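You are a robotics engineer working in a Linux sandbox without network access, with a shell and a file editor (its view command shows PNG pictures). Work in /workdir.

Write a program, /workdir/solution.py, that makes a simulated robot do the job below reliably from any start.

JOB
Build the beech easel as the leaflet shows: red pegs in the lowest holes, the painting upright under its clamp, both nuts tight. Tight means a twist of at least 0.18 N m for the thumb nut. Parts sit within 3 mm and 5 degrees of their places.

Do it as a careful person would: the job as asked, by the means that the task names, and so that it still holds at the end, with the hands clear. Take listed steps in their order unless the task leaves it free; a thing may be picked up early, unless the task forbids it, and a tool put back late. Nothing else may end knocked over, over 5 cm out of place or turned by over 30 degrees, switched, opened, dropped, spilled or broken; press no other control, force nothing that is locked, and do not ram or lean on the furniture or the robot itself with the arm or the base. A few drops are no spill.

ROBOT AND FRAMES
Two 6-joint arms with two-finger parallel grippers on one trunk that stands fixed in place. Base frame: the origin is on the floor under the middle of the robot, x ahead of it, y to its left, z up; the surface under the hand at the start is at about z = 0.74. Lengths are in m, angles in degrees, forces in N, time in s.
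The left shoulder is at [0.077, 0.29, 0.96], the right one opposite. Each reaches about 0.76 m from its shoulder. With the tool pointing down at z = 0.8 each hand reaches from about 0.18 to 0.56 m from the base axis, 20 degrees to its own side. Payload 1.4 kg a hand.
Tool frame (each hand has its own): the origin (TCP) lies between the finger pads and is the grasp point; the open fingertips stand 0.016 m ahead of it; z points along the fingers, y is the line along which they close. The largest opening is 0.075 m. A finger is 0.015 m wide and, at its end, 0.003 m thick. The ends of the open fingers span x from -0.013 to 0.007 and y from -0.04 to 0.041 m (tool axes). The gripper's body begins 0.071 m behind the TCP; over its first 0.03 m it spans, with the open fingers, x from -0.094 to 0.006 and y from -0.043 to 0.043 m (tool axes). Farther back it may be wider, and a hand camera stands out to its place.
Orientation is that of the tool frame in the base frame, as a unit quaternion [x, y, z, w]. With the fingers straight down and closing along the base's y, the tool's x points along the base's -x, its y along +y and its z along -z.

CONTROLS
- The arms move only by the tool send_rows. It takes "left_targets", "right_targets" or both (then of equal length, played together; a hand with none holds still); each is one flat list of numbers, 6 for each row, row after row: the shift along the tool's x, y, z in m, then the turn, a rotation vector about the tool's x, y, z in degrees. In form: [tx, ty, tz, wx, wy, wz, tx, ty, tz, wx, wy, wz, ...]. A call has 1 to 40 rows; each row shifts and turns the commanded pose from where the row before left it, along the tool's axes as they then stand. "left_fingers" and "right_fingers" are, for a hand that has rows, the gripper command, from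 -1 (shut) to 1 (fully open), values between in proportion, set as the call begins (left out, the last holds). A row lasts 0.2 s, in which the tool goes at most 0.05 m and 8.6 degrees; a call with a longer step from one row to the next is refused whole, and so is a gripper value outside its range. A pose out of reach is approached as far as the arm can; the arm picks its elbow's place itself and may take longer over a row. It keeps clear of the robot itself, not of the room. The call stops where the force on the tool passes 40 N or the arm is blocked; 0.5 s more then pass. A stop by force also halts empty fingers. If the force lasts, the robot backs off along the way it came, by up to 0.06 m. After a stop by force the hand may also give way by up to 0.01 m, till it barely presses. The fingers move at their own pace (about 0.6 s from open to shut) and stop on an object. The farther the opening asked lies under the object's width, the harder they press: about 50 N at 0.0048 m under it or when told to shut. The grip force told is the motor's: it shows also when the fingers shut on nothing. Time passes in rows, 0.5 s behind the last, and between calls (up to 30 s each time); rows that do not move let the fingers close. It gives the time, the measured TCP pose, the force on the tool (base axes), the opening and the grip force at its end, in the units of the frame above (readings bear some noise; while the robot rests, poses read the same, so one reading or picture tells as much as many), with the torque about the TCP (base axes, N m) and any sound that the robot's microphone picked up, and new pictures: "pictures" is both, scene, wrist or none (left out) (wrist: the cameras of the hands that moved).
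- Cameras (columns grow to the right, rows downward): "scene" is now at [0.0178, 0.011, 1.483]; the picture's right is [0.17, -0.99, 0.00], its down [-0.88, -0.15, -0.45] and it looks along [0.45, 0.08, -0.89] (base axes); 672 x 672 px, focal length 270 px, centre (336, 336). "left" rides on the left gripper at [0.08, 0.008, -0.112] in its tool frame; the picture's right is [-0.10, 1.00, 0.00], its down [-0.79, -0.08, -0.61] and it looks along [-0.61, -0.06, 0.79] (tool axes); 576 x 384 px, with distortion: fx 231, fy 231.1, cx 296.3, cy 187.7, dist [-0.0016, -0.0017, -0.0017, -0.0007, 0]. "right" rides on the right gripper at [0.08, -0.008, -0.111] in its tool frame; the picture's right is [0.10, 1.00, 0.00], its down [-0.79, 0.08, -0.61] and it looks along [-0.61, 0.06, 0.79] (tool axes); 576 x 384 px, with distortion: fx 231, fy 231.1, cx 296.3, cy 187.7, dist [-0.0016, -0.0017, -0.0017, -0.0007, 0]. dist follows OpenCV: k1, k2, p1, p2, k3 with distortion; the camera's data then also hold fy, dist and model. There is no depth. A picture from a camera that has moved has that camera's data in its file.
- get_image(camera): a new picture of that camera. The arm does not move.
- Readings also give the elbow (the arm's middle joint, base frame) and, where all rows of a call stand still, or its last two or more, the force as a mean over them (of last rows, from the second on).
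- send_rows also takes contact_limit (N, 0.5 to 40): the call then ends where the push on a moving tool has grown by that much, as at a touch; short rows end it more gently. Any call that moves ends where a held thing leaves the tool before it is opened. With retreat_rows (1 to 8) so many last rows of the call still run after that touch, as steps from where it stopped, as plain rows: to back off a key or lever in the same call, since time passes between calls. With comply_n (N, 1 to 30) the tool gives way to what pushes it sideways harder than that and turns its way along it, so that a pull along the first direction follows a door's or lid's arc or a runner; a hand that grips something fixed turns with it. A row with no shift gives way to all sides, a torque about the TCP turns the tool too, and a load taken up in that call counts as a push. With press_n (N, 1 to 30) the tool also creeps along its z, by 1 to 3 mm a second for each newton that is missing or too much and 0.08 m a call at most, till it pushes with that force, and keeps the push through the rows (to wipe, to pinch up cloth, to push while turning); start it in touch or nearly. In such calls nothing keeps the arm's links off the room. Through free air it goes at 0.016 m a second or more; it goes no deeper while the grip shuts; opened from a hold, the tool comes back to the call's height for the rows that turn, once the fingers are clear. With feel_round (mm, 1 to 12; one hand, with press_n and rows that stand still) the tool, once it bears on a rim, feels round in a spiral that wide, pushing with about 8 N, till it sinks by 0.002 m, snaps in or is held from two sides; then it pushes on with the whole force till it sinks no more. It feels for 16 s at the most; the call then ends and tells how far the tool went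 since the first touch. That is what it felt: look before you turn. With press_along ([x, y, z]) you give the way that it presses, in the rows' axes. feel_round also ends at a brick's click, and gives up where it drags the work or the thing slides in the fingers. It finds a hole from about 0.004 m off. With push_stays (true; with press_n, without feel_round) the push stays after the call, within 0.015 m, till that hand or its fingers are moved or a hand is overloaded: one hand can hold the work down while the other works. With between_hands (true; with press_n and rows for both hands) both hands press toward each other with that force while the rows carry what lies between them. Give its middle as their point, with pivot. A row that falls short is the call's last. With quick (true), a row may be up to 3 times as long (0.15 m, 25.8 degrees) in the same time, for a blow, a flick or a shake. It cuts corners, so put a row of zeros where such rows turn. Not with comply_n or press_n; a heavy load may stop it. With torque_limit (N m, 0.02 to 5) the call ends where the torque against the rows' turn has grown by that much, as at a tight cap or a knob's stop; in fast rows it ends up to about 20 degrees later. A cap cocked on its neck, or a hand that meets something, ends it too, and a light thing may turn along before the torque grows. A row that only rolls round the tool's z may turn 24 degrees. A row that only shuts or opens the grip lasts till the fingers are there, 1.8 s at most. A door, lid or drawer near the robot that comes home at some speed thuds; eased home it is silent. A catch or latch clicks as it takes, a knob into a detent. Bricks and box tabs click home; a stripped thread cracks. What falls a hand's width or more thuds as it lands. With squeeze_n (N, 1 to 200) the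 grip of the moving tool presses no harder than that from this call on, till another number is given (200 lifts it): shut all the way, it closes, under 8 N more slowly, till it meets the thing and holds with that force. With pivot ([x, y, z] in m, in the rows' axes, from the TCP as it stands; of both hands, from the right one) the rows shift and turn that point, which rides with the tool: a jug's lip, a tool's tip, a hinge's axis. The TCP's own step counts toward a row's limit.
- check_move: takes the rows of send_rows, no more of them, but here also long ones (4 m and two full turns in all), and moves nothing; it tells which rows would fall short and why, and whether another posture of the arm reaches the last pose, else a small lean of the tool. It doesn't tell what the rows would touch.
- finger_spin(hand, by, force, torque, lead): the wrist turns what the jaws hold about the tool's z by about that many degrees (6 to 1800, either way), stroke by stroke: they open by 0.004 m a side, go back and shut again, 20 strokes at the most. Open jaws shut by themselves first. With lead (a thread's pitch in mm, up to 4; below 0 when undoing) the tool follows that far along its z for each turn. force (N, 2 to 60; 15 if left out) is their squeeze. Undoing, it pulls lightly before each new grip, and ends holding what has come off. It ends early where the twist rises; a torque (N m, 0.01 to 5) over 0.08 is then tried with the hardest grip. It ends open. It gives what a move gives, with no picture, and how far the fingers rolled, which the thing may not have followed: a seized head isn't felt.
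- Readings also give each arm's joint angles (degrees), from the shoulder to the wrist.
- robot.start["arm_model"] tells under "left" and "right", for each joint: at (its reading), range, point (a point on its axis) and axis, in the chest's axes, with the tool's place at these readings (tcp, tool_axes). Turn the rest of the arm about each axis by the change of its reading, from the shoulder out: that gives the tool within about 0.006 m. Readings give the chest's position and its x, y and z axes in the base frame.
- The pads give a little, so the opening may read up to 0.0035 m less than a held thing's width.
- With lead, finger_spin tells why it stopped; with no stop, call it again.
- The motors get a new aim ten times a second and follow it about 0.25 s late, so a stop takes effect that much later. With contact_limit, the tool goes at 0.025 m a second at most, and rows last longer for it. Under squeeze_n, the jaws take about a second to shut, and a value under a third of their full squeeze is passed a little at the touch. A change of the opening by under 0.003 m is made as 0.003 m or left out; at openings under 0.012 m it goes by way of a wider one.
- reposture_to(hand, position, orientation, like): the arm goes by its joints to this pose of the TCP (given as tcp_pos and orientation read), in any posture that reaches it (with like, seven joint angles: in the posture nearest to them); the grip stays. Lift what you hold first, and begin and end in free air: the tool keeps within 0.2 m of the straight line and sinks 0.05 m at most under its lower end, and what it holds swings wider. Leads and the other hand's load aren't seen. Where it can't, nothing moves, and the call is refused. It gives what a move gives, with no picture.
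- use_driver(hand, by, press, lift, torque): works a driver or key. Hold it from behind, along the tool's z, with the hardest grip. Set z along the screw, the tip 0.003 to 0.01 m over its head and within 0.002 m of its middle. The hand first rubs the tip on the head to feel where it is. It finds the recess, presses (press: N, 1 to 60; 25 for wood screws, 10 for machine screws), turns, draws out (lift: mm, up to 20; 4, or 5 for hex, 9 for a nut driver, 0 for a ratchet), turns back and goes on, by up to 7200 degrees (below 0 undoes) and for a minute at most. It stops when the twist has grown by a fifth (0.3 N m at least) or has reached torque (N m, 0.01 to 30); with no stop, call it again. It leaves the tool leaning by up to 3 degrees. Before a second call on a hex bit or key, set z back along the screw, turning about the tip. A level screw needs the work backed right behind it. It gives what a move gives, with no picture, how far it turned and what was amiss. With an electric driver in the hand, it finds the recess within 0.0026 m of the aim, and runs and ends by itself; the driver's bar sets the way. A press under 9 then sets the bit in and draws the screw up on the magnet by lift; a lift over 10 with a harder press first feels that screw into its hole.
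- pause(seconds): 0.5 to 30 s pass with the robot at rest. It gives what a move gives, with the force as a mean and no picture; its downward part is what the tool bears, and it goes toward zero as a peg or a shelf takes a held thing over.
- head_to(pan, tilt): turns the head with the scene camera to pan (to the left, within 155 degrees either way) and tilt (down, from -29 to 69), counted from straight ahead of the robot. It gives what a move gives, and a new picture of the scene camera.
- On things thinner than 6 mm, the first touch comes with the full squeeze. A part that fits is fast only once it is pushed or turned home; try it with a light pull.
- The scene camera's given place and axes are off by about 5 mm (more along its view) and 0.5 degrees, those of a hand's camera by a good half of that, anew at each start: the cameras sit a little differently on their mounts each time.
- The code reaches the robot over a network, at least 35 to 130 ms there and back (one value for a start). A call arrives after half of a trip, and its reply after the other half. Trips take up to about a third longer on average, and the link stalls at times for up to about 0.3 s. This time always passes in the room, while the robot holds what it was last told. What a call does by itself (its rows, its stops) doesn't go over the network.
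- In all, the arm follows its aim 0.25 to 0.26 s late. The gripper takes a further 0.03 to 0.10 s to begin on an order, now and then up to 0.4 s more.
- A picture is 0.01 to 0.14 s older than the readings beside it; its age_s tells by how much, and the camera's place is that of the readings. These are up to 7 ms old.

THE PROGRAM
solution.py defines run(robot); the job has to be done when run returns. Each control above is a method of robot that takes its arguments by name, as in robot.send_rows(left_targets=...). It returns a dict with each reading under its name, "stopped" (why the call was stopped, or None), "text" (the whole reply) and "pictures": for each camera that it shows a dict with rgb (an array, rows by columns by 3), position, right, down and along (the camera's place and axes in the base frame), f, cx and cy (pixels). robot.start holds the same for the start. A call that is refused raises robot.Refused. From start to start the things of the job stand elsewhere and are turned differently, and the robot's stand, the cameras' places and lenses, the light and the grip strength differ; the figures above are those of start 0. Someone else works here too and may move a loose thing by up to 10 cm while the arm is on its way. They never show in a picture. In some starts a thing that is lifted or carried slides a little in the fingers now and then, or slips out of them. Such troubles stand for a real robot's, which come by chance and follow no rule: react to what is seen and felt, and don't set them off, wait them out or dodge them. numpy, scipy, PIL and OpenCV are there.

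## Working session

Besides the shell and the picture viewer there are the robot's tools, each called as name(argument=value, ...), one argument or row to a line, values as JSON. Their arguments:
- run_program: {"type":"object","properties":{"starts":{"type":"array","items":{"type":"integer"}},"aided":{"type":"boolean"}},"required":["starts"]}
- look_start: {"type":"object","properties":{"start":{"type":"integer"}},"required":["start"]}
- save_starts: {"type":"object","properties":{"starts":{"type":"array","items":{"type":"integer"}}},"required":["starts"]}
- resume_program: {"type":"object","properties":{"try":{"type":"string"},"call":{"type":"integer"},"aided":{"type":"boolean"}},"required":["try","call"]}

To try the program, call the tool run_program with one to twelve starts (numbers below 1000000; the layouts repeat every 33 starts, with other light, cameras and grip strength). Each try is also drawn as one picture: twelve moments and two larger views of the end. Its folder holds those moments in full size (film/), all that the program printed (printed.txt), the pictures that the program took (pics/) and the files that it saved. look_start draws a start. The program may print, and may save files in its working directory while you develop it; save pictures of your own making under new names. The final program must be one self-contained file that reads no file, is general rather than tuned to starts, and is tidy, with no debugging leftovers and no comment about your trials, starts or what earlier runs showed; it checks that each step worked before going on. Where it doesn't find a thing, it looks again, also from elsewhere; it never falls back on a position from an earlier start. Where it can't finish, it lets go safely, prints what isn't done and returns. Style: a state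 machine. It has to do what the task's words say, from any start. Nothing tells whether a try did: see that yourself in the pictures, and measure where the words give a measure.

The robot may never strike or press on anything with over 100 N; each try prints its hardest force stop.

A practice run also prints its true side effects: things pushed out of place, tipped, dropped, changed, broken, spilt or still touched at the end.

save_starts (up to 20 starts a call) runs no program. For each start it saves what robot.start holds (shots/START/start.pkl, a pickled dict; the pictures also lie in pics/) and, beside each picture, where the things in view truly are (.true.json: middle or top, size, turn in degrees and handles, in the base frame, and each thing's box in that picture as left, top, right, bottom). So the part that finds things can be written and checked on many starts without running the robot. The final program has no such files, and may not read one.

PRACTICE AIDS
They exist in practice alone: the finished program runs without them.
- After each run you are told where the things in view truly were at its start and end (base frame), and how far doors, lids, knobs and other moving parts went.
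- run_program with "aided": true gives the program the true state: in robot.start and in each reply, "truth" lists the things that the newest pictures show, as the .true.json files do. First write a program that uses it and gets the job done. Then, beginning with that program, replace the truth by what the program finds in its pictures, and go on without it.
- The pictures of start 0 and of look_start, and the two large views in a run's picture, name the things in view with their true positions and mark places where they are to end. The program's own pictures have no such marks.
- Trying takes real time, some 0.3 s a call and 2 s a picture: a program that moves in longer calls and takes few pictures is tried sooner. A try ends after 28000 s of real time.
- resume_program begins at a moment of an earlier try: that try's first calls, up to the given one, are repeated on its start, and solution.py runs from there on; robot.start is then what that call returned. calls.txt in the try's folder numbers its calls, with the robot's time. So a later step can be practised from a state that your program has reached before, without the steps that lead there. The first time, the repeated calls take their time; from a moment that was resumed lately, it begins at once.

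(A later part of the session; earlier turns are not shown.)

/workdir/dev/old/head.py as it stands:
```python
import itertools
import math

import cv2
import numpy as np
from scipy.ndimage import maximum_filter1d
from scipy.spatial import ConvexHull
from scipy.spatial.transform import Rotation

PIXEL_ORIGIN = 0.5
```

```bash
cd /workdir/dev; cat head.py kin.py shapes.py parts.py
```

```text
"""Builds the beech easel from the loose parts on the table."""
import functools
import itertools
import math
from dataclasses import dataclass, field

import cv2
import numpy as np
from scipy.ndimage import maximum_filter1d
from scipy.spatial import ConvexHull
from scipy.spatial.transform import Rotation


# ---------------------------------------------------------------- poses and kinematics
# Lengths are in metres and angles in degrees. A pose is a 4x4 matrix, or a stack of them.
# A twist is a shift (m) and a turn (rad).

HANDS = ('left', 'right')
SIDE = {'left': 1.0, 'right': -1.0}
OTHER = {'left': 'right', 'right': 'left'}
SHOULDER = {hand: np.array([0.06, 0.3 * side, 0.96]) for hand, side in SIDE.items()}
LIMITS = np.array([[-148, 173], [-88, 118], [24, 175], [-88, 88], [2, 178], [-118, 118]], float)
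UPPER_ARM, FOREARM, FOREARM_BEND = 0.264, math.hypot(0.06, 0.245), math.atan2(0.06, 0.245)
TABLE_Z = 0.74
MM = 0.001
UP = np.array([0.0, 0.0, 1.0])
SAME = np.eye(4)
DOWN = np.diag([-1.0, 1.0, -1.0, 1.0])


def rotation(axis, angle):
    angle = np.radians(angle)
    T = np.zeros(np.shape(angle) + (4, 4))
    i, j = (axis + 1) % 3, (axis + 2) % 3
    T[..., axis, axis] = T[..., 3, 3] = 1
    T[..., i, i] = T[..., j, j] = np.cos(angle)
    T[..., j, i] = np.sin(angle)
    T[..., i, j] = -T[..., j, i]
    return T


def rx(angle):
    return rotation(0, angle)


def ry(angle):
    return rotation(1, angle)


def rz(angle):
    return rotation(2, angle)


def at(point, R=None):
    """The pose at a point, with the axes R if given."""
    T = np.zeros(np.shape(point)[:-1] + (4, 4)) + SAME
    T[..., :3, 3] = point
    if R is not None:
        T[..., :3, :3] = R
    return T


def shift(x=0.0, y=0.0, z=0.0):
    return at(np.stack(np.broadcast_arrays(x, y, z), -1))


def inv(T):
    R = np.swapaxes(T[..., :3, :3], -1, -2)
    return at(-(R @ T[..., :3, 3:])[..., 0], R)


def apply(T, points):
    """Points (or one point) carried by a pose; a stack of poses gives a stack of results."""
    points = np.asarray(points, float)
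    origin = T[..., :3, 3] if points.ndim == 1 else T[..., None, :3, 3]
    return points @ np.swapaxes(T[..., :3, :3], -1, -2) + origin


def twisted(step):
    return at(step[:3], cv2.Rodrigues(np.array(step[3:], float))[0])


def twist(A, B):
    """The step from pose A to pose B in A's axes."""
    D = inv(A) @ B
    return np.concatenate([D[..., :3, 3], Rotation.from_matrix(D[..., :3, :3]).as_rotvec()], -1)


def gap(A, B):
    """Distance and angle between two poses."""
    cos = ((A[..., :3, :3] * B[..., :3, :3]).sum((-1, -2)) - 1) / 2
    return norm(A[..., :3, 3] - B[..., :3, 3]), np.degrees(np.arccos(np.clip(cos, -1, 1)))


def line(A, B, stride, swing=6.0):
    """Evenly spaced poses on the straight way from A to B, without A."""
    n = max(1, math.ceil(max(np.divide(gap(A, B), [stride, swing]))))
    step = twist(A, B)
    return np.array([A @ twisted(step * i / n) for i in range(1, n + 1)])


def about(point, T):
    """The motion T done about a point rather than about the origin."""
    return at(point) @ T @ at(np.negative(point))


def norm(v):
    return np.sqrt((v * v).sum(-1))


def unit(v):
    return v / (norm(v)[..., None] + 1e-12)


def heading(v):
    return np.degrees(np.arctan2(v[..., 1], v[..., 0]))


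def link_frames(hand, q):
    """Frames behind the shoulder, the elbow and the three wrist joints, and the tool's."""
    s = SIDE[hand]
    T = at(SHOULDER[hand]) @ rz(-s * q[..., 0])
    frames = []
    for offset, joint in (((0.02, 0, 0), ry(q[..., 1])), ((0, 0, 0.264), ry(q[..., 2])),
                          ((-0.06, 0, 0.245), ry(q[..., 3])), ((0, 0, 0.074), rx(-s * q[..., 4])),
                          ((0, 0, 0), ry(q[..., 5])), ((0.044, -0.1663 * s, 0), rx(90 * s))):
        joint[..., :3, 3] = offset
        T = T @ joint
        frames.append(T)
    return frames


def fk(hand, q):
    return link_frames(hand, q)[-1]


def ik(hand, T):
    """Joint angles for a tool pose; not a number where it is too far away."""
    s = SIDE[hand]
    wrist = T[..., :3, 3] - 0.044 * T[..., :3, 0] - 0.1663 * T[..., :3, 2] - SHOULDER[hand]
    azimuth = heading(wrist)
    M = rz(-azimuth) @ T @ rx(-90 * s)
    pitch = np.arctan2(-s * M[..., 0, 1], -s * M[..., 2, 1]) % (2 * math.pi)
    r, z = norm(wrist[..., :2]) - 0.02 - 0.074 * np.sin(pitch), wrist[..., 2] - 0.074 * np.cos(pitch)
    cos = (r * r + z * z - UPPER_ARM ** 2 - FOREARM ** 2) / (2 * UPPER_ARM * FOREARM)
    bend = np.arccos(np.where(np.abs(cos) <= 1, cos, np.nan))
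    shoulder = np.arctan2(r, z) - np.arctan2(FOREARM * np.sin(bend), UPPER_ARM + FOREARM * np.cos(bend))
    elbow = bend + FOREARM_BEND
    return np.degrees(np.stack([-s * np.radians(azimuth), shoulder, elbow, pitch - shoulder - elbow,
                                np.arccos(np.clip(M[..., 1, 1], -1, 1)),
                                np.arctan2(-s * M[..., 1, 0], s * M[..., 1, 2])], -1))


def joint_twists(hand, q):
    """What one radian of each joint does to the tool, as twists about the base's origin (6x6)."""
    s = SIDE[hand]
    F = link_frames(hand, q)
    axes = np.array([-s * UP, F[0][:3, 1], F[0][:3, 1], F[0][:3, 1], -s * F[2][:3, 0], F[4][:3, 1]])
    points = np.array([SHOULDER[hand]] + [F[i][:3, 3] for i in (0, 1, 2, 3, 3)])
    return np.vstack([np.cross(points, axes).T, axes.T])


def joint_margin(q):
    """How far the joints are from their stops, from a stretched elbow and from a folded wrist."""
    low, high = LIMITS[:, 0] + [60, 0, 6, 0, 12, 0], LIMITS[:, 1] - [60, 0, 0, 0, 12, 0]
    return np.nan_to_num(np.minimum(q - low, high - q).min(-1), nan=-99.0)


# ---------------------------------------------------------------- shapes
# Surfaces: how red against blue they are (log ratio) and how bright (log), or None where that varies.

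SURFACES = {'unknown': (None, None), 'table': (-0.45, -0.2), 'beech': (0.95, 0.1), 'walnut': (0.65, -0.5),
            'red': (1.3, -0.5), 'black': (0.0, -1.2), 'hole': (0.95, -1.1), 'brass': (1.1, None),
            'steel': (0.0, None), 'canvas': (0.1, 0.45), 'meadow': (None, None), 'trees': (None, None),
            'sky': (None, None)}
SURFACE_ID = {name: i for i, name in enumerate(SURFACES)}
WARMTH, BRIGHTNESS = np.array([[np.nan if v is None else v for v in s] for s in SURFACES.values()]).T


class Shape:
    """A rigid thing, given in mm: convex solids to cast rays at, and the edges that a picture shows."""

    def __init__(self, surface):
        self.surface = surface
        self.solids, self.lines, self.circles, self.rods, self.corners = [], [], [], [], []

    def solid(self, points, surface=None):
        points = np.array(points, float) * MM
        hull = ConvexHull(points)
        planes = np.array(list({tuple(np.round(e, 5) + 0.0): e for e in hull.equations}.values()))
        self.solids.append((planes, SURFACE_ID[surface or self.surface]))
        self.corners.append(points[hull.vertices])
        return points, hull

    def hull(self, points, surface=None):
        points, hull = self.solid(points, surface)
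        pairs = {tuple(sorted(set(face) & set(hull.simplices[j])))
                 for i, face in enumerate(hull.simplices) for j in hull.neighbors[i]
                 if hull.equations[i, :3] @ hull.equations[j, :3] < 0.995}
        self.lines += [(points[a], points[b]) for a, b in sorted(pairs)]
        return self

    def block(self, boxes, cuts=(), surface=None):
        """The union of boxes less the cuts, each as (x0, x1, y0, y1, z0, z1)."""
        every = np.array(list(boxes) + list(cuts), float).reshape(-1, 3, 2)
        grid = [np.unique(every[:, k]) for k in range(3)]
        full = np.zeros([len(g) + 1 for g in grid], bool)
        for i, box in enumerate(every):
            full[tuple(slice(*(np.searchsorted(grid[k], box[k]) + 1)) for k in range(3))] = i < len(boxes)
        for k in range(3):
            cells = np.moveaxis(full, k, 0).astype(int)
            around = cells[:, 1:, 1:] + cells[:, 1:, :-1] + cells[:, :-1, 1:] + cells[:, :-1, :-1]
            change = np.diff(around % 2, axis=0)
            u, v = [g for n, g in enumerate(grid) if n != k]
            for i, j in zip(*np.nonzero(change.any(0))):
                for ends in np.nonzero(change[:, i, j])[0].reshape(-1, 2):
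                    self.lines.append(tuple(np.insert([u[i], v[j]], k, grid[k][e]) * MM for e in ends))
        while full.any():
            lo = np.argwhere(full)[0]
            hi = lo + 1
            for k in (2, 1, 0):
                while full[tuple(slice(a, b + (n == k)) for n, (a, b) in enumerate(zip(lo, hi)))].all():
                    hi[k] += 1
            full[tuple(slice(a, b) for a, b in zip(lo, hi))] = False
            self.solid(list(itertools.product(*[(g[a - 1], g[b - 1]) for g, a, b in zip(grid, lo, hi)])), surface)
        return self

    def rod(self, a, b, radius, surface=None, rims=(0, 1)):
        a, b = np.array(a, float), np.array(b, float)
        axis = unit(b - a)
        u = np.roll(np.abs(axis), 1)
        v = np.cross(axis, u)
        ring = [radius * (u * math.cos(t) + v * math.sin(t)) for t in np.arange(20) * math.pi / 10]
        self.solid([end + r for end in (a, b) for r in ring], surface)
        self.circles += [((a, b)[k] * MM, u * radius * MM, v * radius * MM) for k in rims]
        if np.linalg.norm(b - a) > 1:
            self.rods.append((a * MM, b * MM, radius * MM))
        return self

    def disc(self, centre, normal, radius, surface='hole'):
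        return self.rod(centre, np.add(centre, np.multiply(normal, 0.05)), radius, surface, rims=(1,))

    def edge(self, points):
        self.lines += list(zip(np.array(points[:-1]) * MM, np.array(points[1:]) * MM))
        return self

    def done(self):
        corners = np.vstack(self.corners)
        self.lo, self.hi = corners.min(0), corners.max(0)
        self.middle, self.radius = (self.lo + self.hi) / 2, np.linalg.norm(self.hi - self.lo) / 2
        self.planes = np.vstack([p for p, _ in self.solids])
        self.first_plane = np.cumsum([0] + [len(p) for p, _ in self.solids[:-1]])
        self.solid_surface = np.array([s for _, s in self.solids])
        return self

    def outline(self, eye, spacing):
        """Points along the edges and along the rods' sides as seen from eye, with tangent and edge number."""
        lines = list(self.lines)
        for a, b, radius in self.rods:
            axis = unit(b - a)
            toward = eye - a - axis * ((eye - a) @ axis)
            cos = radius / (np.linalg.norm(toward) + 1e-9)
            if cos < 0.9:
                for s in (-1, 1):
                    r = radius * (unit(toward) * cos + s * np.cross(axis, unit(toward)) * math.sqrt(1 - cos * cos))
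                    lines.append((a + r, b + r))
        points, tangents, edges = [], [], []
        for k, (a, b) in enumerate(lines):
            n = max(1, int(np.linalg.norm(b - a) / spacing))
            points.append(a + (b - a) * ((np.arange(n) + 1.0) / (n + 1))[:, None])
            tangents.append(np.tile(unit(b - a), (n, 1)))
            edges.append(np.full(n, k))
        for k, (centre, u, v) in enumerate(self.circles):
            n = max(8, int(9 * np.linalg.norm(u) / spacing))
            t = (np.arange(n) * 2 * math.pi / n)[:, None]
            points.append(centre + u * np.cos(t) + v * np.sin(t))
            tangents.append(unit(v * np.cos(t) - u * np.sin(t)))
            edges.append(len(lines) + 4 * k + np.arange(n) * 4 // n)
        return np.vstack(points), np.vstack(tangents), np.concatenate(edges)

    def cast(self, eye, rays):
        """Where unit rays from eye first meet the shape: distance, normal, surface."""
        slope = rays @ self.planes[:, :3].T
        height = self.planes[:, :3] @ eye + self.planes[:, 3]
        t = -height / np.where(np.abs(slope) < 1e-9, 1e-9, slope)
        entering = np.where(slope < -1e-9, t, -np.inf)
        enter = np.maximum.reduceat(entering, self.first_plane, axis=1)
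        leave = np.minimum.reduceat(np.where(slope < -1e-9, np.inf, t), self.first_plane, axis=1)
        enter[(enter > leave) | (enter < 0)] = np.inf
        nearest = enter.argmin(1)
        distance = enter[np.arange(len(rays)), nearest]
        plane = (entering == distance[:, None]).argmax(1)
        return distance, self.planes[plane, :3], self.solid_surface[nearest]


def rectangle(x, y, z):
    return [(i * x, j * y, z) for i in (-1, 1) for j in (-1, 1)]


def corners(box):
    return list(itertools.product(box[0:2], box[2:4], box[4:6]))


# ---------------------------------------------------------------- the easel's parts (mm)
# The easel's frame is its sill's: x to the right, y to the back, z up from the table.

SPAN = 56.0
POSTS_Y = -36.3
HOVER = 0.007


def pair(half_x, *rest):
    """A box at each of the easel's two sides."""
    return [(x - half_x, x + half_x, *rest) for x in (-SPAN, SPAN)]


def place(x, y, z):
    return shift(x * MM, y * MM, z * MM)


@dataclass(eq=False)
class Kind:
    """A kind of part: its looks, its bulk, where it may be gripped, and where it belongs."""
    name: str
    shape: Shape
    bulk: list
    grips: list
    seats: list
    entry: float
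    spins: np.ndarray = None
    rest: np.ndarray = None
    way_in: tuple = (0, 0, -1)
    squeeze: float = 60.0
    round: bool = False
    spot: tuple = (0, 0, 0)
    view: tuple = (0, 0, 0)
    mouths: tuple = ((0, 0, 0),)
    taker: str = None
    play: tuple = (0.4, 0.4, 0.5, 0.5, 0.5)

    def __post_init__(self):
        self.shape.done()
        self.bulk = np.array(self.bulk, float).reshape(-1, 3, 2) * MM
        self.spins = SAME[None] if self.spins is None else self.spins
        self.rest = SAME if self.rest is None else self.rest
        self.entry *= MM
        self.way_in, self.view = np.array(self.way_in, float), np.array(self.view)
        self.play = np.r_[np.array([*self.play[:2], 0.15]) * MM, np.radians(self.play[2:])]
        self.spot, self.mouths = np.array(self.spot) * MM, np.array(self.mouths) * MM
        self.mouth = self.mouths.mean(0)


def make_kinds():
    half_turn, any_turn = rz(np.array([0, 180])), rz(np.arange(0, 360, 15))
    sill = Shape('beech').block([(-100, 100, -14, 14, 0, 28)], pair(12.6, -14, 14, 13.9, 28))
    foot = Shape('beech').block([(-12, 12, -83, 83, 0, 28)], [
        (-12, 12, -69.85, -52.65, 15.8, 28), (-12, 12, 38.7, 67.9, 0, 14.3), (-6.3, 6.3, 7.55, 26.45, 5, 28)])
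    rail = Shape('beech').block([(-85, 85, -8, 8, 0, 28), (-26, 26, -54, -8, 0, 11.8)], pair(12.6, -8, 8, 0, 12.3))
    rail.rod((0, -31, 11.8), (0, -31, 20), 20, 'brass').disc((0, -31, 20), UP, 17.7, 'unknown')
    upright = Shape('beech').block([(-6, 6, -9, 9, -21, 0)])
    upright.hull(rectangle(9, 12, 0) + rectangle(9, 12, 196.2) + rectangle(5, 7.7, 200.3))
    upright.rod((0, 0, 200), (0, 0, 222), 2, 'steel', rims=(1,))
    for z, s in itertools.product((22, 44, 66), (-1, 1)):
        upright.disc((0, 12 * s, z), (0, s, 0), 4.1)
    peg = Shape('red').hull([(8.66 * math.cos(t), y, 8.66 * math.sin(t))
                             for t in (np.arange(8) + 0.5) * math.pi / 4 for y in (-16, 0)])
    peg.rod((0, 0, 0), (0, 22, 0), 3.7, rims=(1,))
    ledge_bulk = [(-90, 90, -38, 18, 0, 16), (-90, 90, -38, -32.3, 16, 23)]
    ledge = Shape('beech').block(ledge_bulk, pair(9.8, -12.6, 12.6, 0, 16))
    painting = Shape('canvas').block([(-70, 70, -8, 8, 0, 100)])
    for band, low, high in (('meadow', 0.2, 26), ('trees', 26, 68), ('sky', 68, 99.8)):
        painting.solid(corners((-69.8, 69.8, -8.05, -7.9, low, high)), band)
    clamp = Shape('walnut').block([(-74, 74, -38, 18, 6.3, 22), (-74, 74, -38, -32.5, 0, 6.3),
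                                   (-30, 30, 0, 18, 0, 6.3)], pair(9.8, -12.6, 12.6, 6.3, 22))
    head = Shape('beech').block([(-80, 80, -12, 12, 0, 12)])
    for x in (-SPAN, SPAN):
        head.disc((x, 0, 12), UP, 3.55).disc((x, 0, 0), -UP, 3.55)
    nut = Shape('black').rod((0, 0, 6.4), (0, 0, 19), 13.7).rod((0, 0, 0), (0, 0, 6.4), 7.1, rims=(0,))
    cup = Shape('steel').rod((0, 0, 0), (0, 0, 34), 16)

    posts = [(-SPAN, 0, 0), (SPAN, 0, 0)]

    def both(y, z):
        return [place(x, y, z) for x in (-SPAN, SPAN)]

    return [
        Kind('sill', sill, [(-100, 100, -14, 14, 0, 28)],
             [(-43, 43, -14, 14, 0, 28), (69, 100, -14, 14, 0, 28), (-100, -69, -14, 14, 0, 28)], [SAME], 0, half_turn),
        Kind('foot', foot, [(-12, 12, -83, 83, 0, 28)],
             [(-12, 12, -83, 38, 0, 28), (-12, 12, 68, 83, 0, 28)], both(-53.3, 0), 28, spot=(0, 18, 0), view=(0, 1, 0),
             mouths=[(0, 53.3, 0)], play=(0.3, 0.3, 0.1, 0.2, 1.3)),
        Kind('dipper rail', rail, [(-85, 85, -8, 8, 0, 28), (-26, 26, -54, -8, 0, 12), (-11, 11, -51, -11, 12, 20),
                                   (-19, 19, -44, -18, 12, 20)],
             [(x - 8, x + 8, -8, 8, 12, 28) for x in (-30, -25, 25, 30)] + [(x - 8, x + 8, -8, 8, 0, 28) for x in (-79, 79)],
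             [place(0, -114.55, 3.5)], 24.5, mouths=posts, taker='foot', play=(1.5, 0.5, 1.0, 0.1, 0.4)),
        Kind('upright', upright, [(-6, 6, -9, 9, -21, 0), (-9, 9, -12, 12, 0, 200), (-3, 3, -3, 3, 200, 222)],
             [(-9, 9, -12, 12, 4, 196)], both(POSTS_Y, 28), 21, half_turn, rx(-90),
             spot=(0, 0, 55), view=(0, 0, -1), mouths=[(0, 0, -21)], taker='foot', play=(0.6, 0.5, 0.3, 0.3, 1.2)),
        Kind('peg', peg, [(-8, 8, -16, 0, -8, 8), (-4, 4, 0, 22, -4, 4)],
             [(-8, 8, -16, -4, -8, 8), (-8, 8, -19, -7, -8, 8)],
             both(POSTS_Y - 12, 50), 22, ry(np.arange(0, 360, 45)), way_in=(0, 1, 0), spot=(0, -8, 0),
             view=(0, 1, 0), mouths=[(0, 22, 0)], taker='upright', play=(0.6, 0.8, 1.5, 3, 1.5)),
        Kind('ledge', ledge, ledge_bulk, [(-90, 90, -38, 18, 0, 16)], [place(0, POSTS_Y, 57.8)], 192.2, mouths=posts, taker='upright', play=(0.7, 0.5, 1.5, 0.3, 0.4)),
        Kind('painting', painting, [(-70, 70, -8, 8, 0, 100)], [(-70, 70, -8, 8, 83, 100)],
             [place(0, POSTS_Y - 21.8, 73.8)], 7, squeeze=20, mouths=posts, taker='ledge', play=(1.5, 1.2, 1.0, 0.3, 0.8)),
        Kind('clamp', clamp, [(-74, 74, -38, 18, 0, 22)], [(-74, 74, -38, 18, 4, 22)],
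             [place(0, POSTS_Y, 167.5)], 76.2, mouths=posts, taker='upright', play=(0.8, 0.8, 1.5, 0.5, 0.4)),
        Kind('head rail', head, [(-80, 80, -12, 12, 0, 12)], [(-80, 80, -12, 12, 0, 12)],
             [place(0, POSTS_Y, 228.2)], 21.8, half_turn, mouths=posts, taker='upright', play=(1.0, 1.0, 0.3, 0.2, 0.7)),
        Kind('nut', nut, [(-14, 14, -14, 14, 0, 19)], [(-14, 14, -7, 7, 3, 19)], both(POSTS_Y, 240.2), 9.8, any_turn,
             round=True, taker='upright', play=(0.8, 0.8, 0.5, 0.5, 0)),
        Kind('cup', cup, [(-16, 16, -16, 16, 0, 34)], [(-16, 16, -7, 7, 12, 34)], [place(0, -145.55, 15.3)], 8.2,
             any_turn, squeeze=12, round=True, taker='dipper rail', play=(1.5, 1.2, 0.5, 0.5, 0))]


KINDS = {kind.name: kind for kind in make_kinds()}


def resting(kind, up):
    """The pose of a part that lies on the table with its middle over the origin and the given axis up."""
    up = np.array(up, float)
    x = np.roll(np.abs(up), 1)
    T = at(np.zeros(3), np.array([x, np.cross(up, x), up]))
    box = apply(T, [kind.shape.lo, kind.shape.hi])
    return shift(*-box.mean(0)[:2], TABLE_Z - box[:, 2].min()) @ T


def upward_axis(T):
    k = int(np.abs(T[2, :3]).argmax())
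    return tuple(np.eye(3)[k] * np.sign(T[2, k]) + 0.0)


# ---------------------------------------------------------------- the gripper (mm, in the tool's frame)

FINGER_Z = np.array([16, 8, 0, -10, -20, -38, -52, -66.0])
FINGER_BACK = np.array([-5, -11, -18, -28, -38, -60, -90, -92.0])
FINGER_OUTSIDE = np.array([2.2, 3.2, 4.5, 7.0, 10.2, 17.2, 21.5, 25.0])
FINGER_FRONT = 7.0
FULL_OPENING = 0.075


def finger_shape():
    """The finger on the side of +y, from its pad."""
    shape = Shape('black')
    rings = [[(x, y, z) for x in (FINGER_FRONT, back) for y in (0, outside)]
             for z, back, outside in zip(FINGER_Z, FINGER_BACK, FINGER_OUTSIDE)]
    for a, b in zip(rings, rings[1:]):
        shape.solid(a + b)
    return shape.edge([ring[1] for ring in rings[-2::-1]] + [ring[0] for ring in rings[:3]]).done()


def palm_shape():
    shape = Shape('black')
    shape.solid(corners((-94, 7, -45, 45, -84, -61)))
    shape.solid(corners((-73, -15, -29, 29, -190, -84)))
    return shape.done()


FINGER, PALM = finger_shape(), palm_shape()
MIRROR = np.diag([1.0, -1.0, 1.0, 1.0])
TABLE = Shape('table').block([(100, 1100, -700, 700, -30, -0.1)]).done()

PLATE = Shape('black').block([(-80, 165, -410, 410, 820, 890)]).done()
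```

```bash
cd /workdir/dev; cat eye.py belief.py world.py
```

```text
# ---------------------------------------------------------------- pictures

LUMA = np.float32([0.3, 0.55, 0.15])


class Picture:
    """One camera picture with its lens."""

    def __init__(self, data):
        self.rgb = np.ascontiguousarray(data['rgb'][:, :, :3]).astype(np.float32)
        self.height, self.width = self.rgb.shape[:2]
        self.f = np.array([data['f'], data.get('fy', data['f'])])
        self.centre = np.array([data['cx'], data['cy']]) - 0.5
        self.dist = np.array(data.get('dist', np.zeros(5)), float)
        axes = Rotation.from_matrix(np.c_[data['right'], data['down'], data['along']]).as_matrix()
        self.read_pose = at(data['position'], axes)
        self.dark = 0.06 * float(self.rgb.mean()) + 2.0

    def project(self, points):
        """Pixels of points given in the camera's frame."""
        p = points[..., :2] / np.maximum(points[..., 2:], 1e-3)
        x, y = p[..., 0], p[..., 1]
        r2 = np.minimum(x * x + y * y, 4.0)
        k1, k2, p1, p2, k3 = self.dist
        radial = 1 + r2 * (k1 + r2 * (k2 + r2 * k3))
        return np.stack([x * radial + 2 * p1 * x * y + p2 * (r2 + 2 * x * x),
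                         y * radial + 2 * p2 * x * y + p1 * (r2 + 2 * y * y)], -1) * self.f + self.centre

    def inside(self, pixels, border=3):
        return ((pixels >= border) & (pixels <= [self.width - 1 - border, self.height - 1 - border])).all(-1)

    def sample(self, pixels, image=None):
        if not pixels.size:
            return np.zeros(pixels.shape[:-1] + (3,), np.float32)
        pixels = pixels.astype(np.float32)
        return cv2.remap(self.rgb if image is None else image, pixels[..., 0], pixels[..., 1], cv2.INTER_LINEAR,
                         borderMode=cv2.BORDER_REPLICATE)

    def tones(self, rgb):
        """Warmth (red against blue) and brightness, both as logarithms."""
        rgb = np.maximum(rgb, 0) + self.dark
        return np.log(rgb[..., 0] / rgb[..., 2]), np.log(rgb @ LUMA)


def cast(things, eye, rays):
    """First meeting of rays with things (shape, pose): distance, normal, surface and the thing's number."""
    n = len(rays)
    distance, normal = np.full(n, np.inf), np.tile(UP, (n, 1))
    surface, owner = np.zeros(n, int), np.full(n, -1)
    for k, (shape, T) in enumerate(things):
        origin, local = T[:3, :3].T @ (eye - T[:3, 3]), rays @ T[:3, :3]
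        with np.errstate(divide='ignore', invalid='ignore'):
            a, b = (shape.lo - 1e-5 - origin) / local, (shape.hi + 1e-5 - origin) / local
        enter, leave = np.minimum(a, b).max(1), np.maximum(a, b).min(1)
        near = np.nonzero((enter <= leave) & (leave > 0) & (enter < distance))[0]
        if len(near):
            d, nrm, s = shape.cast(origin, local[near])
            first = d < distance[near]
            hit = near[first]
            distance[hit], normal[hit], surface[hit], owner[hit] = d[first], nrm[first] @ T[:3, :3].T, s[first], k
    return distance, normal, surface, owner


class Edges:
    """The edge points of some things that a picture should show, and the steps in colour found across each."""

    def __init__(self, picture, camera, things, wanted, spacing=4.0):
        self.picture, self.camera = picture, camera
        eye, f = camera[:3, 3], picture.f[0]
        rows = [np.zeros((0, 11))]
        for k in wanted:
            shape, T = things[k]
            if not shape.lines and not shape.circles:
                continue
            local_eye = apply(inv(T), eye)
            away = max(np.linalg.norm(local_eye - np.clip(local_eye, shape.lo, shape.hi)), 0.06)
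            p, t, e = shape.outline(local_eye, spacing * away / f)
            rows.append(np.c_[apply(T, p), t @ T[:3, :3].T, p, e + 1000 * k, np.full(len(p), k)])
        rows = np.vstack(rows)
        seen = apply(inv(camera), rows[:, :3])
        rows = rows[(seen[:, 2] > 0.02) & picture.inside(picture.project(seen), 4)]
        ray = rows[:, :3] - eye
        away = np.linalg.norm(ray, axis=1)
        across = np.cross(ray, rows[:, 3:6]) / away[:, None]
        broad = np.linalg.norm(across, axis=1)
        across = unit(across)
        depth = ray @ camera[:3, 2]
        aside = across * (1.5 * depth / f)[:, None]
        met = cast(things, eye, unit(np.vstack([ray, ray - aside, ray + aside])))
        distance, normal, surface, owner = [m.reshape(3, len(rows), *m.shape[1:]) for m in met]
        front = (owner[1:] != rows[:, 10]) & (distance[1:] < away - 0.004)
        warmth, light = WARMTH[surface[1:]], BRIGHTNESS[surface[1:]] + 0.5 * (normal[1:, :, 2] - 1)
        alike = (surface[1] == surface[2]) & ((normal[1] * normal[2]).sum(1) > 0.93)
        keep = ((distance[0] > away - 0.0006) & (broad > 0.25) & ~front.any(0) & ~alike
                & (owner[1:] == rows[:, 10]).any(0))
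        rows, self.warmth, self.light = rows[keep], warmth[:, keep], light[:, keep]
        self.point, self.local = rows[:, :3], rows[:, 6:9]
        with np.errstate(invalid='ignore'):
            bold = (np.abs(np.diff(self.warmth, axis=0)) > 0.7) | (np.abs(np.diff(self.light, axis=0)) > 0.7)
        self.plain = np.where(bold[0], 1.0, 0.35)
        self.edge, self.thing = rows[:, 9].astype(int), rows[:, 10].astype(int)
        self.pixel = self.pixels(self.point)
        along = unit(self.pixels(self.point + 1e-4 * rows[:, 3:6]) - self.pixel)
        self.normal = along[:, ::-1] * [1, -1]
        self.gain = np.stack([((self.pixels(self.point + 1e-5 * e) - self.pixel) * self.normal).sum(1) / 1e-5
                              for e in np.eye(3)], 1)
        side = np.sign((self.gain * across[keep]).sum(1))[:, None]
        self.normal, self.gain = self.normal * side, self.gain * side

    def pixels(self, points):
        return self.picture.project(apply(inv(self.camera), points))

    def search(self, reach):
        """Scores the colour steps within reach pixels of each point against the step expected there."""
        t = np.arange(-2 * int(reach) - 6, 2 * int(reach) + 7) / 2.0
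        line = self.pixel[:, None] + t[:, None] * self.normal[:, None]
        along = (self.normal[:, ::-1] * [1, -1])[:, None]
        rgb = sum(self.picture.sample(line + s * along) for s in (-1.2, 0.0, 1.2)) / 3
        slope = (rgb[:, 6:-4] - rgb[:, 4:-6]) + 0.7 * (rgb[:, 7:-3] - rgb[:, 3:-7])
        slope = np.linalg.norm(slope + 0.7 * slope.mean(-1, keepdims=True), axis=-1)
        a, b, c = slope[:, :-2], slope[:, 1:-1], slope[:, 2:]
        peak = (b > a) & (b >= c) & self.picture.inside(line[:, 6:-6], 2)
        place = t[6:-6] + 0.25 * (a - c) / np.minimum(a - 2 * b + c, -1e-6)
        before = self.picture.tones((rgb[:, 1:-11] + rgb[:, 2:-10] + rgb[:, 3:-9]) / 3)
        after = self.picture.tones((rgb[:, 9:-3] + rgb[:, 10:-2] + rgb[:, 11:-1]) / 3)
        warmer, brighter = after[0] - before[0], after[1] - before[1]
        want_warmer, want_brighter = [(v[1] - v[0])[:, None] for v in (self.warmth, self.light)]
        with np.errstate(invalid='ignore', divide='ignore'):
            by_colour = np.clip(warmer / want_warmer * 2.2 - 0.2, 0, 1)
            by_light = np.where(np.abs(want_brighter) > 0.22, np.clip(brighter * np.sign(want_brighter) / 0.2 - 0.2, 0, 1),
                                0.6 * np.clip(np.hypot(brighter, 0.5 * warmer) / 0.2 - 0.3, 0, 1))
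            score = np.where(np.abs(want_warmer) > 0.7, by_colour, by_light)
            for tone, want in zip((before[0], after[0]), self.warmth):
                score = score * np.nan_to_num(np.clip((0.95 - np.abs(tone - want[:, None])) / 0.35, 0, 1), nan=1.0)
        strongest = maximum_filter1d(b, 9, axis=1)
        score = np.where(peak, score * np.clip(2.5 * b / (strongest + 1e-6) - 1.25, 0, 1), 0.0)
        best = np.argsort(-score, axis=1)[:, :min(8, 2 + int(reach) // 3)]
        self.score, self.place = np.take_along_axis(score, best, 1), np.take_along_axis(place, best, 1)
        self.place = np.where(self.score > 0, self.place, 0.0)
        return self

    def match(self, moved, width):
        """For points moved by so many pixels: where their edges lie, and how sure that is (0 to 1)."""
        like = self.score * np.exp(-0.5 * ((self.place - moved[:, None]) / width) ** 2)
        sharp = like ** 3
        sure = like.max(1)
        return (sharp * self.place).sum(1) / (sharp.sum(1) + 1e-30), sure


# ---------------------------------------------------------------- what is known, and how well
# One Kalman filter holds the errors of the joint readings, the cameras' mounts and the parts' poses.

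def spread(shift_mm, turn_degrees):
    return np.r_[np.ones(3) * shift_mm * MM, np.radians(np.ones(3) * turn_degrees)]


def on_table(shift_mm, turn_degrees):
    return spread((shift_mm, shift_mm, 0.05), (0.05, 0.05, turn_degrees))


class Belief:
    def __init__(self):
        self.mean, self.covariance = np.zeros(0), np.zeros((0, 0))

    def grow(self, n):
        self.mean, self.covariance = np.pad(self.mean, (0, n)), np.pad(self.covariance, (0, n))
        return np.arange(len(self.mean) - n, len(self.mean))

    def fade(self, slots, keep, noise):
        """Keeps a share of what is known of some numbers and adds noise to them."""
        scale = np.ones(len(self.mean))
        scale[slots] = keep
        self.mean = self.mean * scale
        self.covariance = self.covariance * np.outer(scale, scale)
        self.covariance[slots, slots] += np.square(noise)

    def root(self):
        values, vectors = np.linalg.eigh(self.covariance)
        return vectors * np.sqrt(np.maximum(values, 0))


class Frame:
    """A pose within a parent frame (or in the base frame), uncertain by a twist about a pivot."""

    def __init__(self, belief):
        self.belief, self.slots = belief, belief.grow(6)
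        self.parent, self.nominal, self.pivot, self.spread = None, SAME, np.zeros(3), np.zeros(6)

    def fix(self, parent, nominal, doubt, pivot=None):
        self.parent, self.nominal, self.spread = parent, nominal, doubt
        self.pivot = nominal[:3, 3] if pivot is None else pivot
        self.belief.fade(self.slots, 0, doubt)
        return self

    def stir(self, doubt):
        self.belief.fade(self.slots, 1, doubt)

    def local(self):
        return about(self.pivot, twisted(self.belief.mean[self.slots])) @ self.nominal

    def pose(self):
        return self.parent.pose() @ self.local() if self.parent else self.local()

    def jacobian(self):
        """How each number of the state moves this frame, as twists about the base's origin."""
        J = self.parent.jacobian() if self.parent else np.zeros((6, len(self.belief.mean)))
        T = self.parent.pose() if self.parent else SAME
        axes, pivot = T[:3, :3], apply(T, self.pivot + self.belief.mean[self.slots[:3]])
        J[:, self.slots] = np.block([[axes, np.cross(pivot, axes.T).T], [np.zeros((3, 3)), axes]])
        return J


class Tool:
    """A hand's true frame: its joint readings are off by a steady part and by one that changes as it moves."""
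    STEADY = np.radians([1.7, 1.8, 1.8, 1.8, 1.8, 1.8])
    CHANGING = np.radians([0.25, 0.25, 0.3, 0.35, 0.35, 0.4])

    def __init__(self, belief, hand, readings):
        self.belief, self.hand, self.readings = belief, hand, readings
        self.steady, self.changing = belief.grow(6), belief.grow(6)
        belief.fade(self.steady, 0, self.STEADY)
        belief.fade(self.changing, 0, self.CHANGING)

    def moved(self, readings):
        keep = math.exp(-max(norm(readings - self.readings) - 0.1, 0) / 25)
        self.belief.fade(self.changing, keep, self.CHANGING * math.sqrt(1 - keep * keep))
        self.readings = readings

    def play(self):
        return 0.6 * self.STEADY

    def stir(self, doubt):
        self.belief.fade(self.steady, 1, doubt)

    def offset(self):
        return np.degrees(self.belief.mean[self.steady] + self.belief.mean[self.changing])

    def angles(self):
        return self.readings + self.offset()

    def pose(self):
        return fk(self.hand, self.angles())

    def jacobian(self):
        J = np.zeros((6, len(self.belief.mean)))
        J[:, self.steady] = J[:, self.changing] = joint_twists(self.hand, self.angles())
        return J


class Fit:
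    """Moves the state so that the edges of some things fall on the edges in a picture.

    The scenery is a function that gives all things as (shape, pose, frame); the chosen frames are fitted.
    """

    def __init__(self, picture, camera, scenery, chosen):
        self.picture, self.camera, self.scenery, self.chosen = picture, camera, scenery, chosen
        self.belief = belief = camera.belief
        prior, root = belief.mean, belief.root()
        self.step, self.information, doubt = np.zeros(len(prior)), np.eye(len(prior)), None
        for _ in range(6):
            edges, rows = self.edges(7.0 if doubt is None or doubt > 3 else 4.0)
            if len(rows) < 5:
                break
            rows = rows @ root
            now = float(np.percentile(norm(rows), 85))
            doubt = now if doubt is None else min(now, doubt)
            moved = self.improve(edges, rows, doubt, doubt / now)
            belief.mean = prior + root @ self.step
            if doubt < 1.0 and moved < 0.6:
                break
            doubt = max(doubt / 3, min(moved / 4, doubt * 0.9))
        self.mean, self.covariance = belief.mean, root @ np.linalg.solve(self.information, root.T)
        self.seen, self.support = self.judge()
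        belief.mean = prior

    def edges(self, spacing):
        things = self.scenery()
        wanted = [k for k, thing in enumerate(things) if thing[2] in self.chosen]
        edges = Edges(self.picture, self.camera.pose(), [thing[:2] for thing in things], wanted, spacing)
        self.owners = [thing[2] for thing in things]
        rows, own = np.zeros((len(edges.point), len(self.belief.mean))), self.camera.jacobian()
        for k in np.unique(edges.thing):
            its = edges.thing == k
            gain = edges.gain[its]
            rows[its] = np.c_[gain, np.cross(edges.point[its], gain)] @ (things[k][2].jacobian() - own)
        return edges, rows

    def improve(self, edges, rows, doubt, share):
        """One round: a sampled search where the doubt (pixels) is large, then weighted least squares."""
        reach, width = int(np.clip(3 * doubt + 3, 4, 48)), float(np.clip(doubt / 3, 0.9, 5.0))
        edges.search(reach)
        change = self.sample(edges, rows, reach, width, share) if doubt > 1.5 else np.zeros(len(self.step))
        _, edge, count = np.unique(edges.edge, return_inverse=True, return_counts=True)
        bias = 0.15 ** 2 + (0.12 * MM * norm(edges.gain)) ** 2
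        for width in (width * 1.3, width, width, width):
            found, sure = edges.match(rows @ change, width)
            weight = sure / ((0.45 * width) ** 2 + count[edge] * (bias + (0.25 * (width - 0.9)) ** 2))
            self.information = np.eye(len(change)) + (rows.T * weight) @ rows
            change = np.linalg.solve(self.information, (rows.T * weight) @ found - self.step)
        self.step = self.step + change
        return float(np.percentile(np.abs(rows @ change), 90))

    def sample(self, edges, rows, reach, width, share):
        values, vectors = np.linalg.eigh(rows.T @ rows / len(rows))
        modes = vectors[:, -int(np.clip((np.sqrt(np.abs(values)) * share > 0.25 * width).sum(), 1, 6)):]
        moves = (rows @ modes)[::len(rows) // 500 + 1].astype(np.float32)
        grid = np.arange(-2 * reach, 2 * reach + 1) / 2
        like = (edges.score[..., None] * np.exp(-0.5 * ((edges.place[..., None] - grid) / width) ** 2)).max(1)
        like = like[::len(rows) // 500 + 1]
        random = np.random.default_rng(0)
        mean, covariance = np.zeros(modes.shape[1]), np.eye(modes.shape[1]) * share ** 2 * 1.3
        for _ in range(4):
            tried = np.vstack([mean, random.multivariate_normal(mean, covariance, 700)]).astype(np.float32)
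            index = np.clip(np.rint(2 * tried @ moves.T).astype(int) + 2 * reach, 0, 4 * reach)
            score = like[np.arange(len(like)), index].mean(1) - 0.004 * ((tried + self.step @ modes) ** 2).sum(1)
            best = tried[np.argsort(-score)[:20]]
            mean, covariance = best[0], np.atleast_2d(np.cov(best.T)) * 1.2 + 1e-9 * np.eye(len(mean))
        return modes @ mean

    def judge(self):
        """For each chosen frame: how many edge points should show, and what share of them does."""
        edges, _ = self.edges(4.0)
        sure = edges.search(3).match(np.zeros(len(edges.point)), 1.0)[1]
        seen, support = {}, {}
        for frame in self.chosen:
            its = np.isin(edges.thing, [k for k, owner in enumerate(self.owners) if owner is frame])
            seen[frame] = float(edges.plain[its].sum())
            support[frame] = float(sure[its] @ edges.plain[its] / (seen[frame] + 1e-9))
        self.final = edges
        return seen, support

    def total(self):
        return sum(self.support[frame] * self.seen[frame] for frame in self.chosen)

    def accept(self):
        self.belief.mean, self.belief.covariance = self.mean, self.covariance


# ---------------------------------------------------------------- the world as believed

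CELL = 0.0025
MAP = np.stack(np.broadcast_arrays(np.arange(0.1, 1.0, CELL)[:, None], np.arange(-0.8, 0.8, CELL), TABLE_Z), -1)


def read_pose(reply, hand):
    return at(reply[hand + '_tcp_pos'], Rotation.from_quat(reply[hand + '_orientation']).as_matrix())


def read_angles(reply, hand):
    """The six joint readings, with their rounding evened out by the read pose."""
    q = np.array(reply[hand + '_joint angles'])[[0, 1, 3, 4, 5, 6]]
    T, J = fk(hand, q), joint_twists(hand, q)
    J = np.vstack([T[:3, :3].T @ (J[:3] + np.cross(J[3:].T, T[:3, 3]).T), T[:3, :3].T @ J[3:]])
    weight = np.repeat([3.5, 0.9], 3)
    wanted = np.r_[twist(T, read_pose(reply, hand)) * weight, np.zeros(6)]
    return q + np.degrees(np.linalg.lstsq(np.vstack([J * weight[:, None], np.eye(6)]), wanted, rcond=None)[0])


class Part(Frame):
    """One part: loose on the table, in a hand or built in, once it has been found."""

    def __init__(self, belief, kind):
        super().__init__(belief)
        self.kind, self.found, self.seat = kind, False, None

    def lay(self, T, doubt):
        self.found, self.seat = True, None
        self.fix(None, T, doubt, apply(T, self.kind.shape.middle))

    def middle(self):
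        return apply(self.pose(), self.kind.shape.middle)

    def play(self):
        """How far the part may be shifted unnoticed: in the fingers, on the table or in its seat."""
        if isinstance(self.parent, Tool):
            return spread((3, 0.2, 3), (0.3, 5, 0.3))
        return spread(1.5, 2) if self.parent else on_table(5, 0 if self.kind.round else 3)

    def loose(self):
        return self.found and self.seat is None and self.parent is None


class World:
    def __init__(self, start):
        self.belief = Belief()
        self.tools = {hand: Tool(self.belief, hand, read_angles(start, hand)) for hand in HANDS}
        self.opening = {hand: start[hand + '_opening'] for hand in HANDS}
        self.cameras = {'scene': Frame(self.belief)}
        for hand in HANDS:
            mount = inv(read_pose(start, hand)) @ Picture(start['pictures'][hand]).read_pose
            self.cameras[hand] = Frame(self.belief).fix(self.tools[hand], mount, spread(2.2, 0.3))
        self.parts = [Part(self.belief, kind) for kind in KINDS.values() for _ in kind.seats]
        self.sill = self.parts[0]
        self.furniture = Obstacles()
        self.table = np.minimum(0.15 - np.abs(MAP[..., 0] - 0.48), 0.45 - np.abs(MAP[..., 1]))

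    def table_room(self, points):
        """How far points lie within the edges of the table's free top."""
        cells = np.clip(np.rint((points - MAP[0, 0])[..., :2] / CELL), 0, np.subtract(self.table.shape, 1)).astype(int)
        return self.table[cells[..., 0], cells[..., 1]]

    def read(self, reply):
        for hand in HANDS:
            self.tools[hand].moved(read_angles(reply, hand))
            self.opening[hand] = reply[hand + '_opening']

    def aim_head(self, picture):
        self.cameras['scene'].fix(None, picture.read_pose, spread(5, 0.5))

    def jolt(self, drift):
        """Notes that the easel has been dragged by about so much, and that its joints may have given."""
        self.sill.nominal, self.sill.pivot = at(drift) @ self.sill.nominal, self.sill.pivot + drift
        self.sill.stir(on_table(2, 1.2))
        for part in self.parts[1:]:
            if part.seat is not None:
                self.belief.fade(part.slots, 0.7, 0.7 * part.kind.play)

    def held(self, hand):
        return next((part for part in self.parts if part.found and part.parent is self.tools[hand]), None)

    def scenery(self):
        things = [(TABLE, shift(z=TABLE_Z), None)]
        things += [(part.kind.shape, part.pose(), part) for part in self.parts if part.found]
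        for hand, tool in self.tools.items():
            T, pad = tool.pose(), shift(y=self.opening[hand] / 2)
            things += [(FINGER, T @ pad, tool), (FINGER, T @ MIRROR @ pad, tool), (PALM, T, None)]
        return things

    def fit(self, picture, camera, chosen, loosened=()):
        """Fits the chosen frames, allowing that some (frame, times its play) have been shifted."""
        covariance = self.belief.covariance
        for frame, scale in loosened:
            frame.stir(scale * frame.play())
        fit = Fit(picture, self.cameras[camera], self.scenery, chosen)
        self.belief.covariance = covariance
        return fit

    def look(self, picture, camera):
        """Learns from a picture; gives, for each part in view, the share of its edges that were found."""
        chosen = [part for part in self.parts if part.found]
        fit, loosened = self.fit(picture, camera, chosen), []
        if camera in HANDS and fit.total() < 0.65 * sum(fit.seen.values()):
            other = self.fit(picture, camera, chosen, [(self.tools[camera], 1)])
            if other.total() > 1.2 * fit.total() + 3:
                fit, loosened = other, [(self.tools[camera], 1)]
        for part, scale in itertools.product(chosen, (1, 3.5)):
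            watched = scale == 1 and (part.parent and part.seat is None or part is self.sill)
            if fit.seen[part] > 8 and fit.support[part] < (0.93 if watched else 0.5 if scale == 1 or not part.loose() else 0):
                other = self.fit(picture, camera, chosen, loosened + [(part, scale)])
                if other.total() - fit.total() > 2 + 0.04 * scale * fit.seen[part] and other.support[part] > 0.4:
                    fit, loosened = other, loosened + [(part, scale)]
        support = {part: fit.support[part] for part in chosen if fit.seen[part] > 8}
        if min(support.values(), default=1) < 0.25:
            fit = self.fit(picture, camera, [part for part in chosen if support.get(part, 1) >= 0.25], loosened)
        fit.accept()
        return support
```

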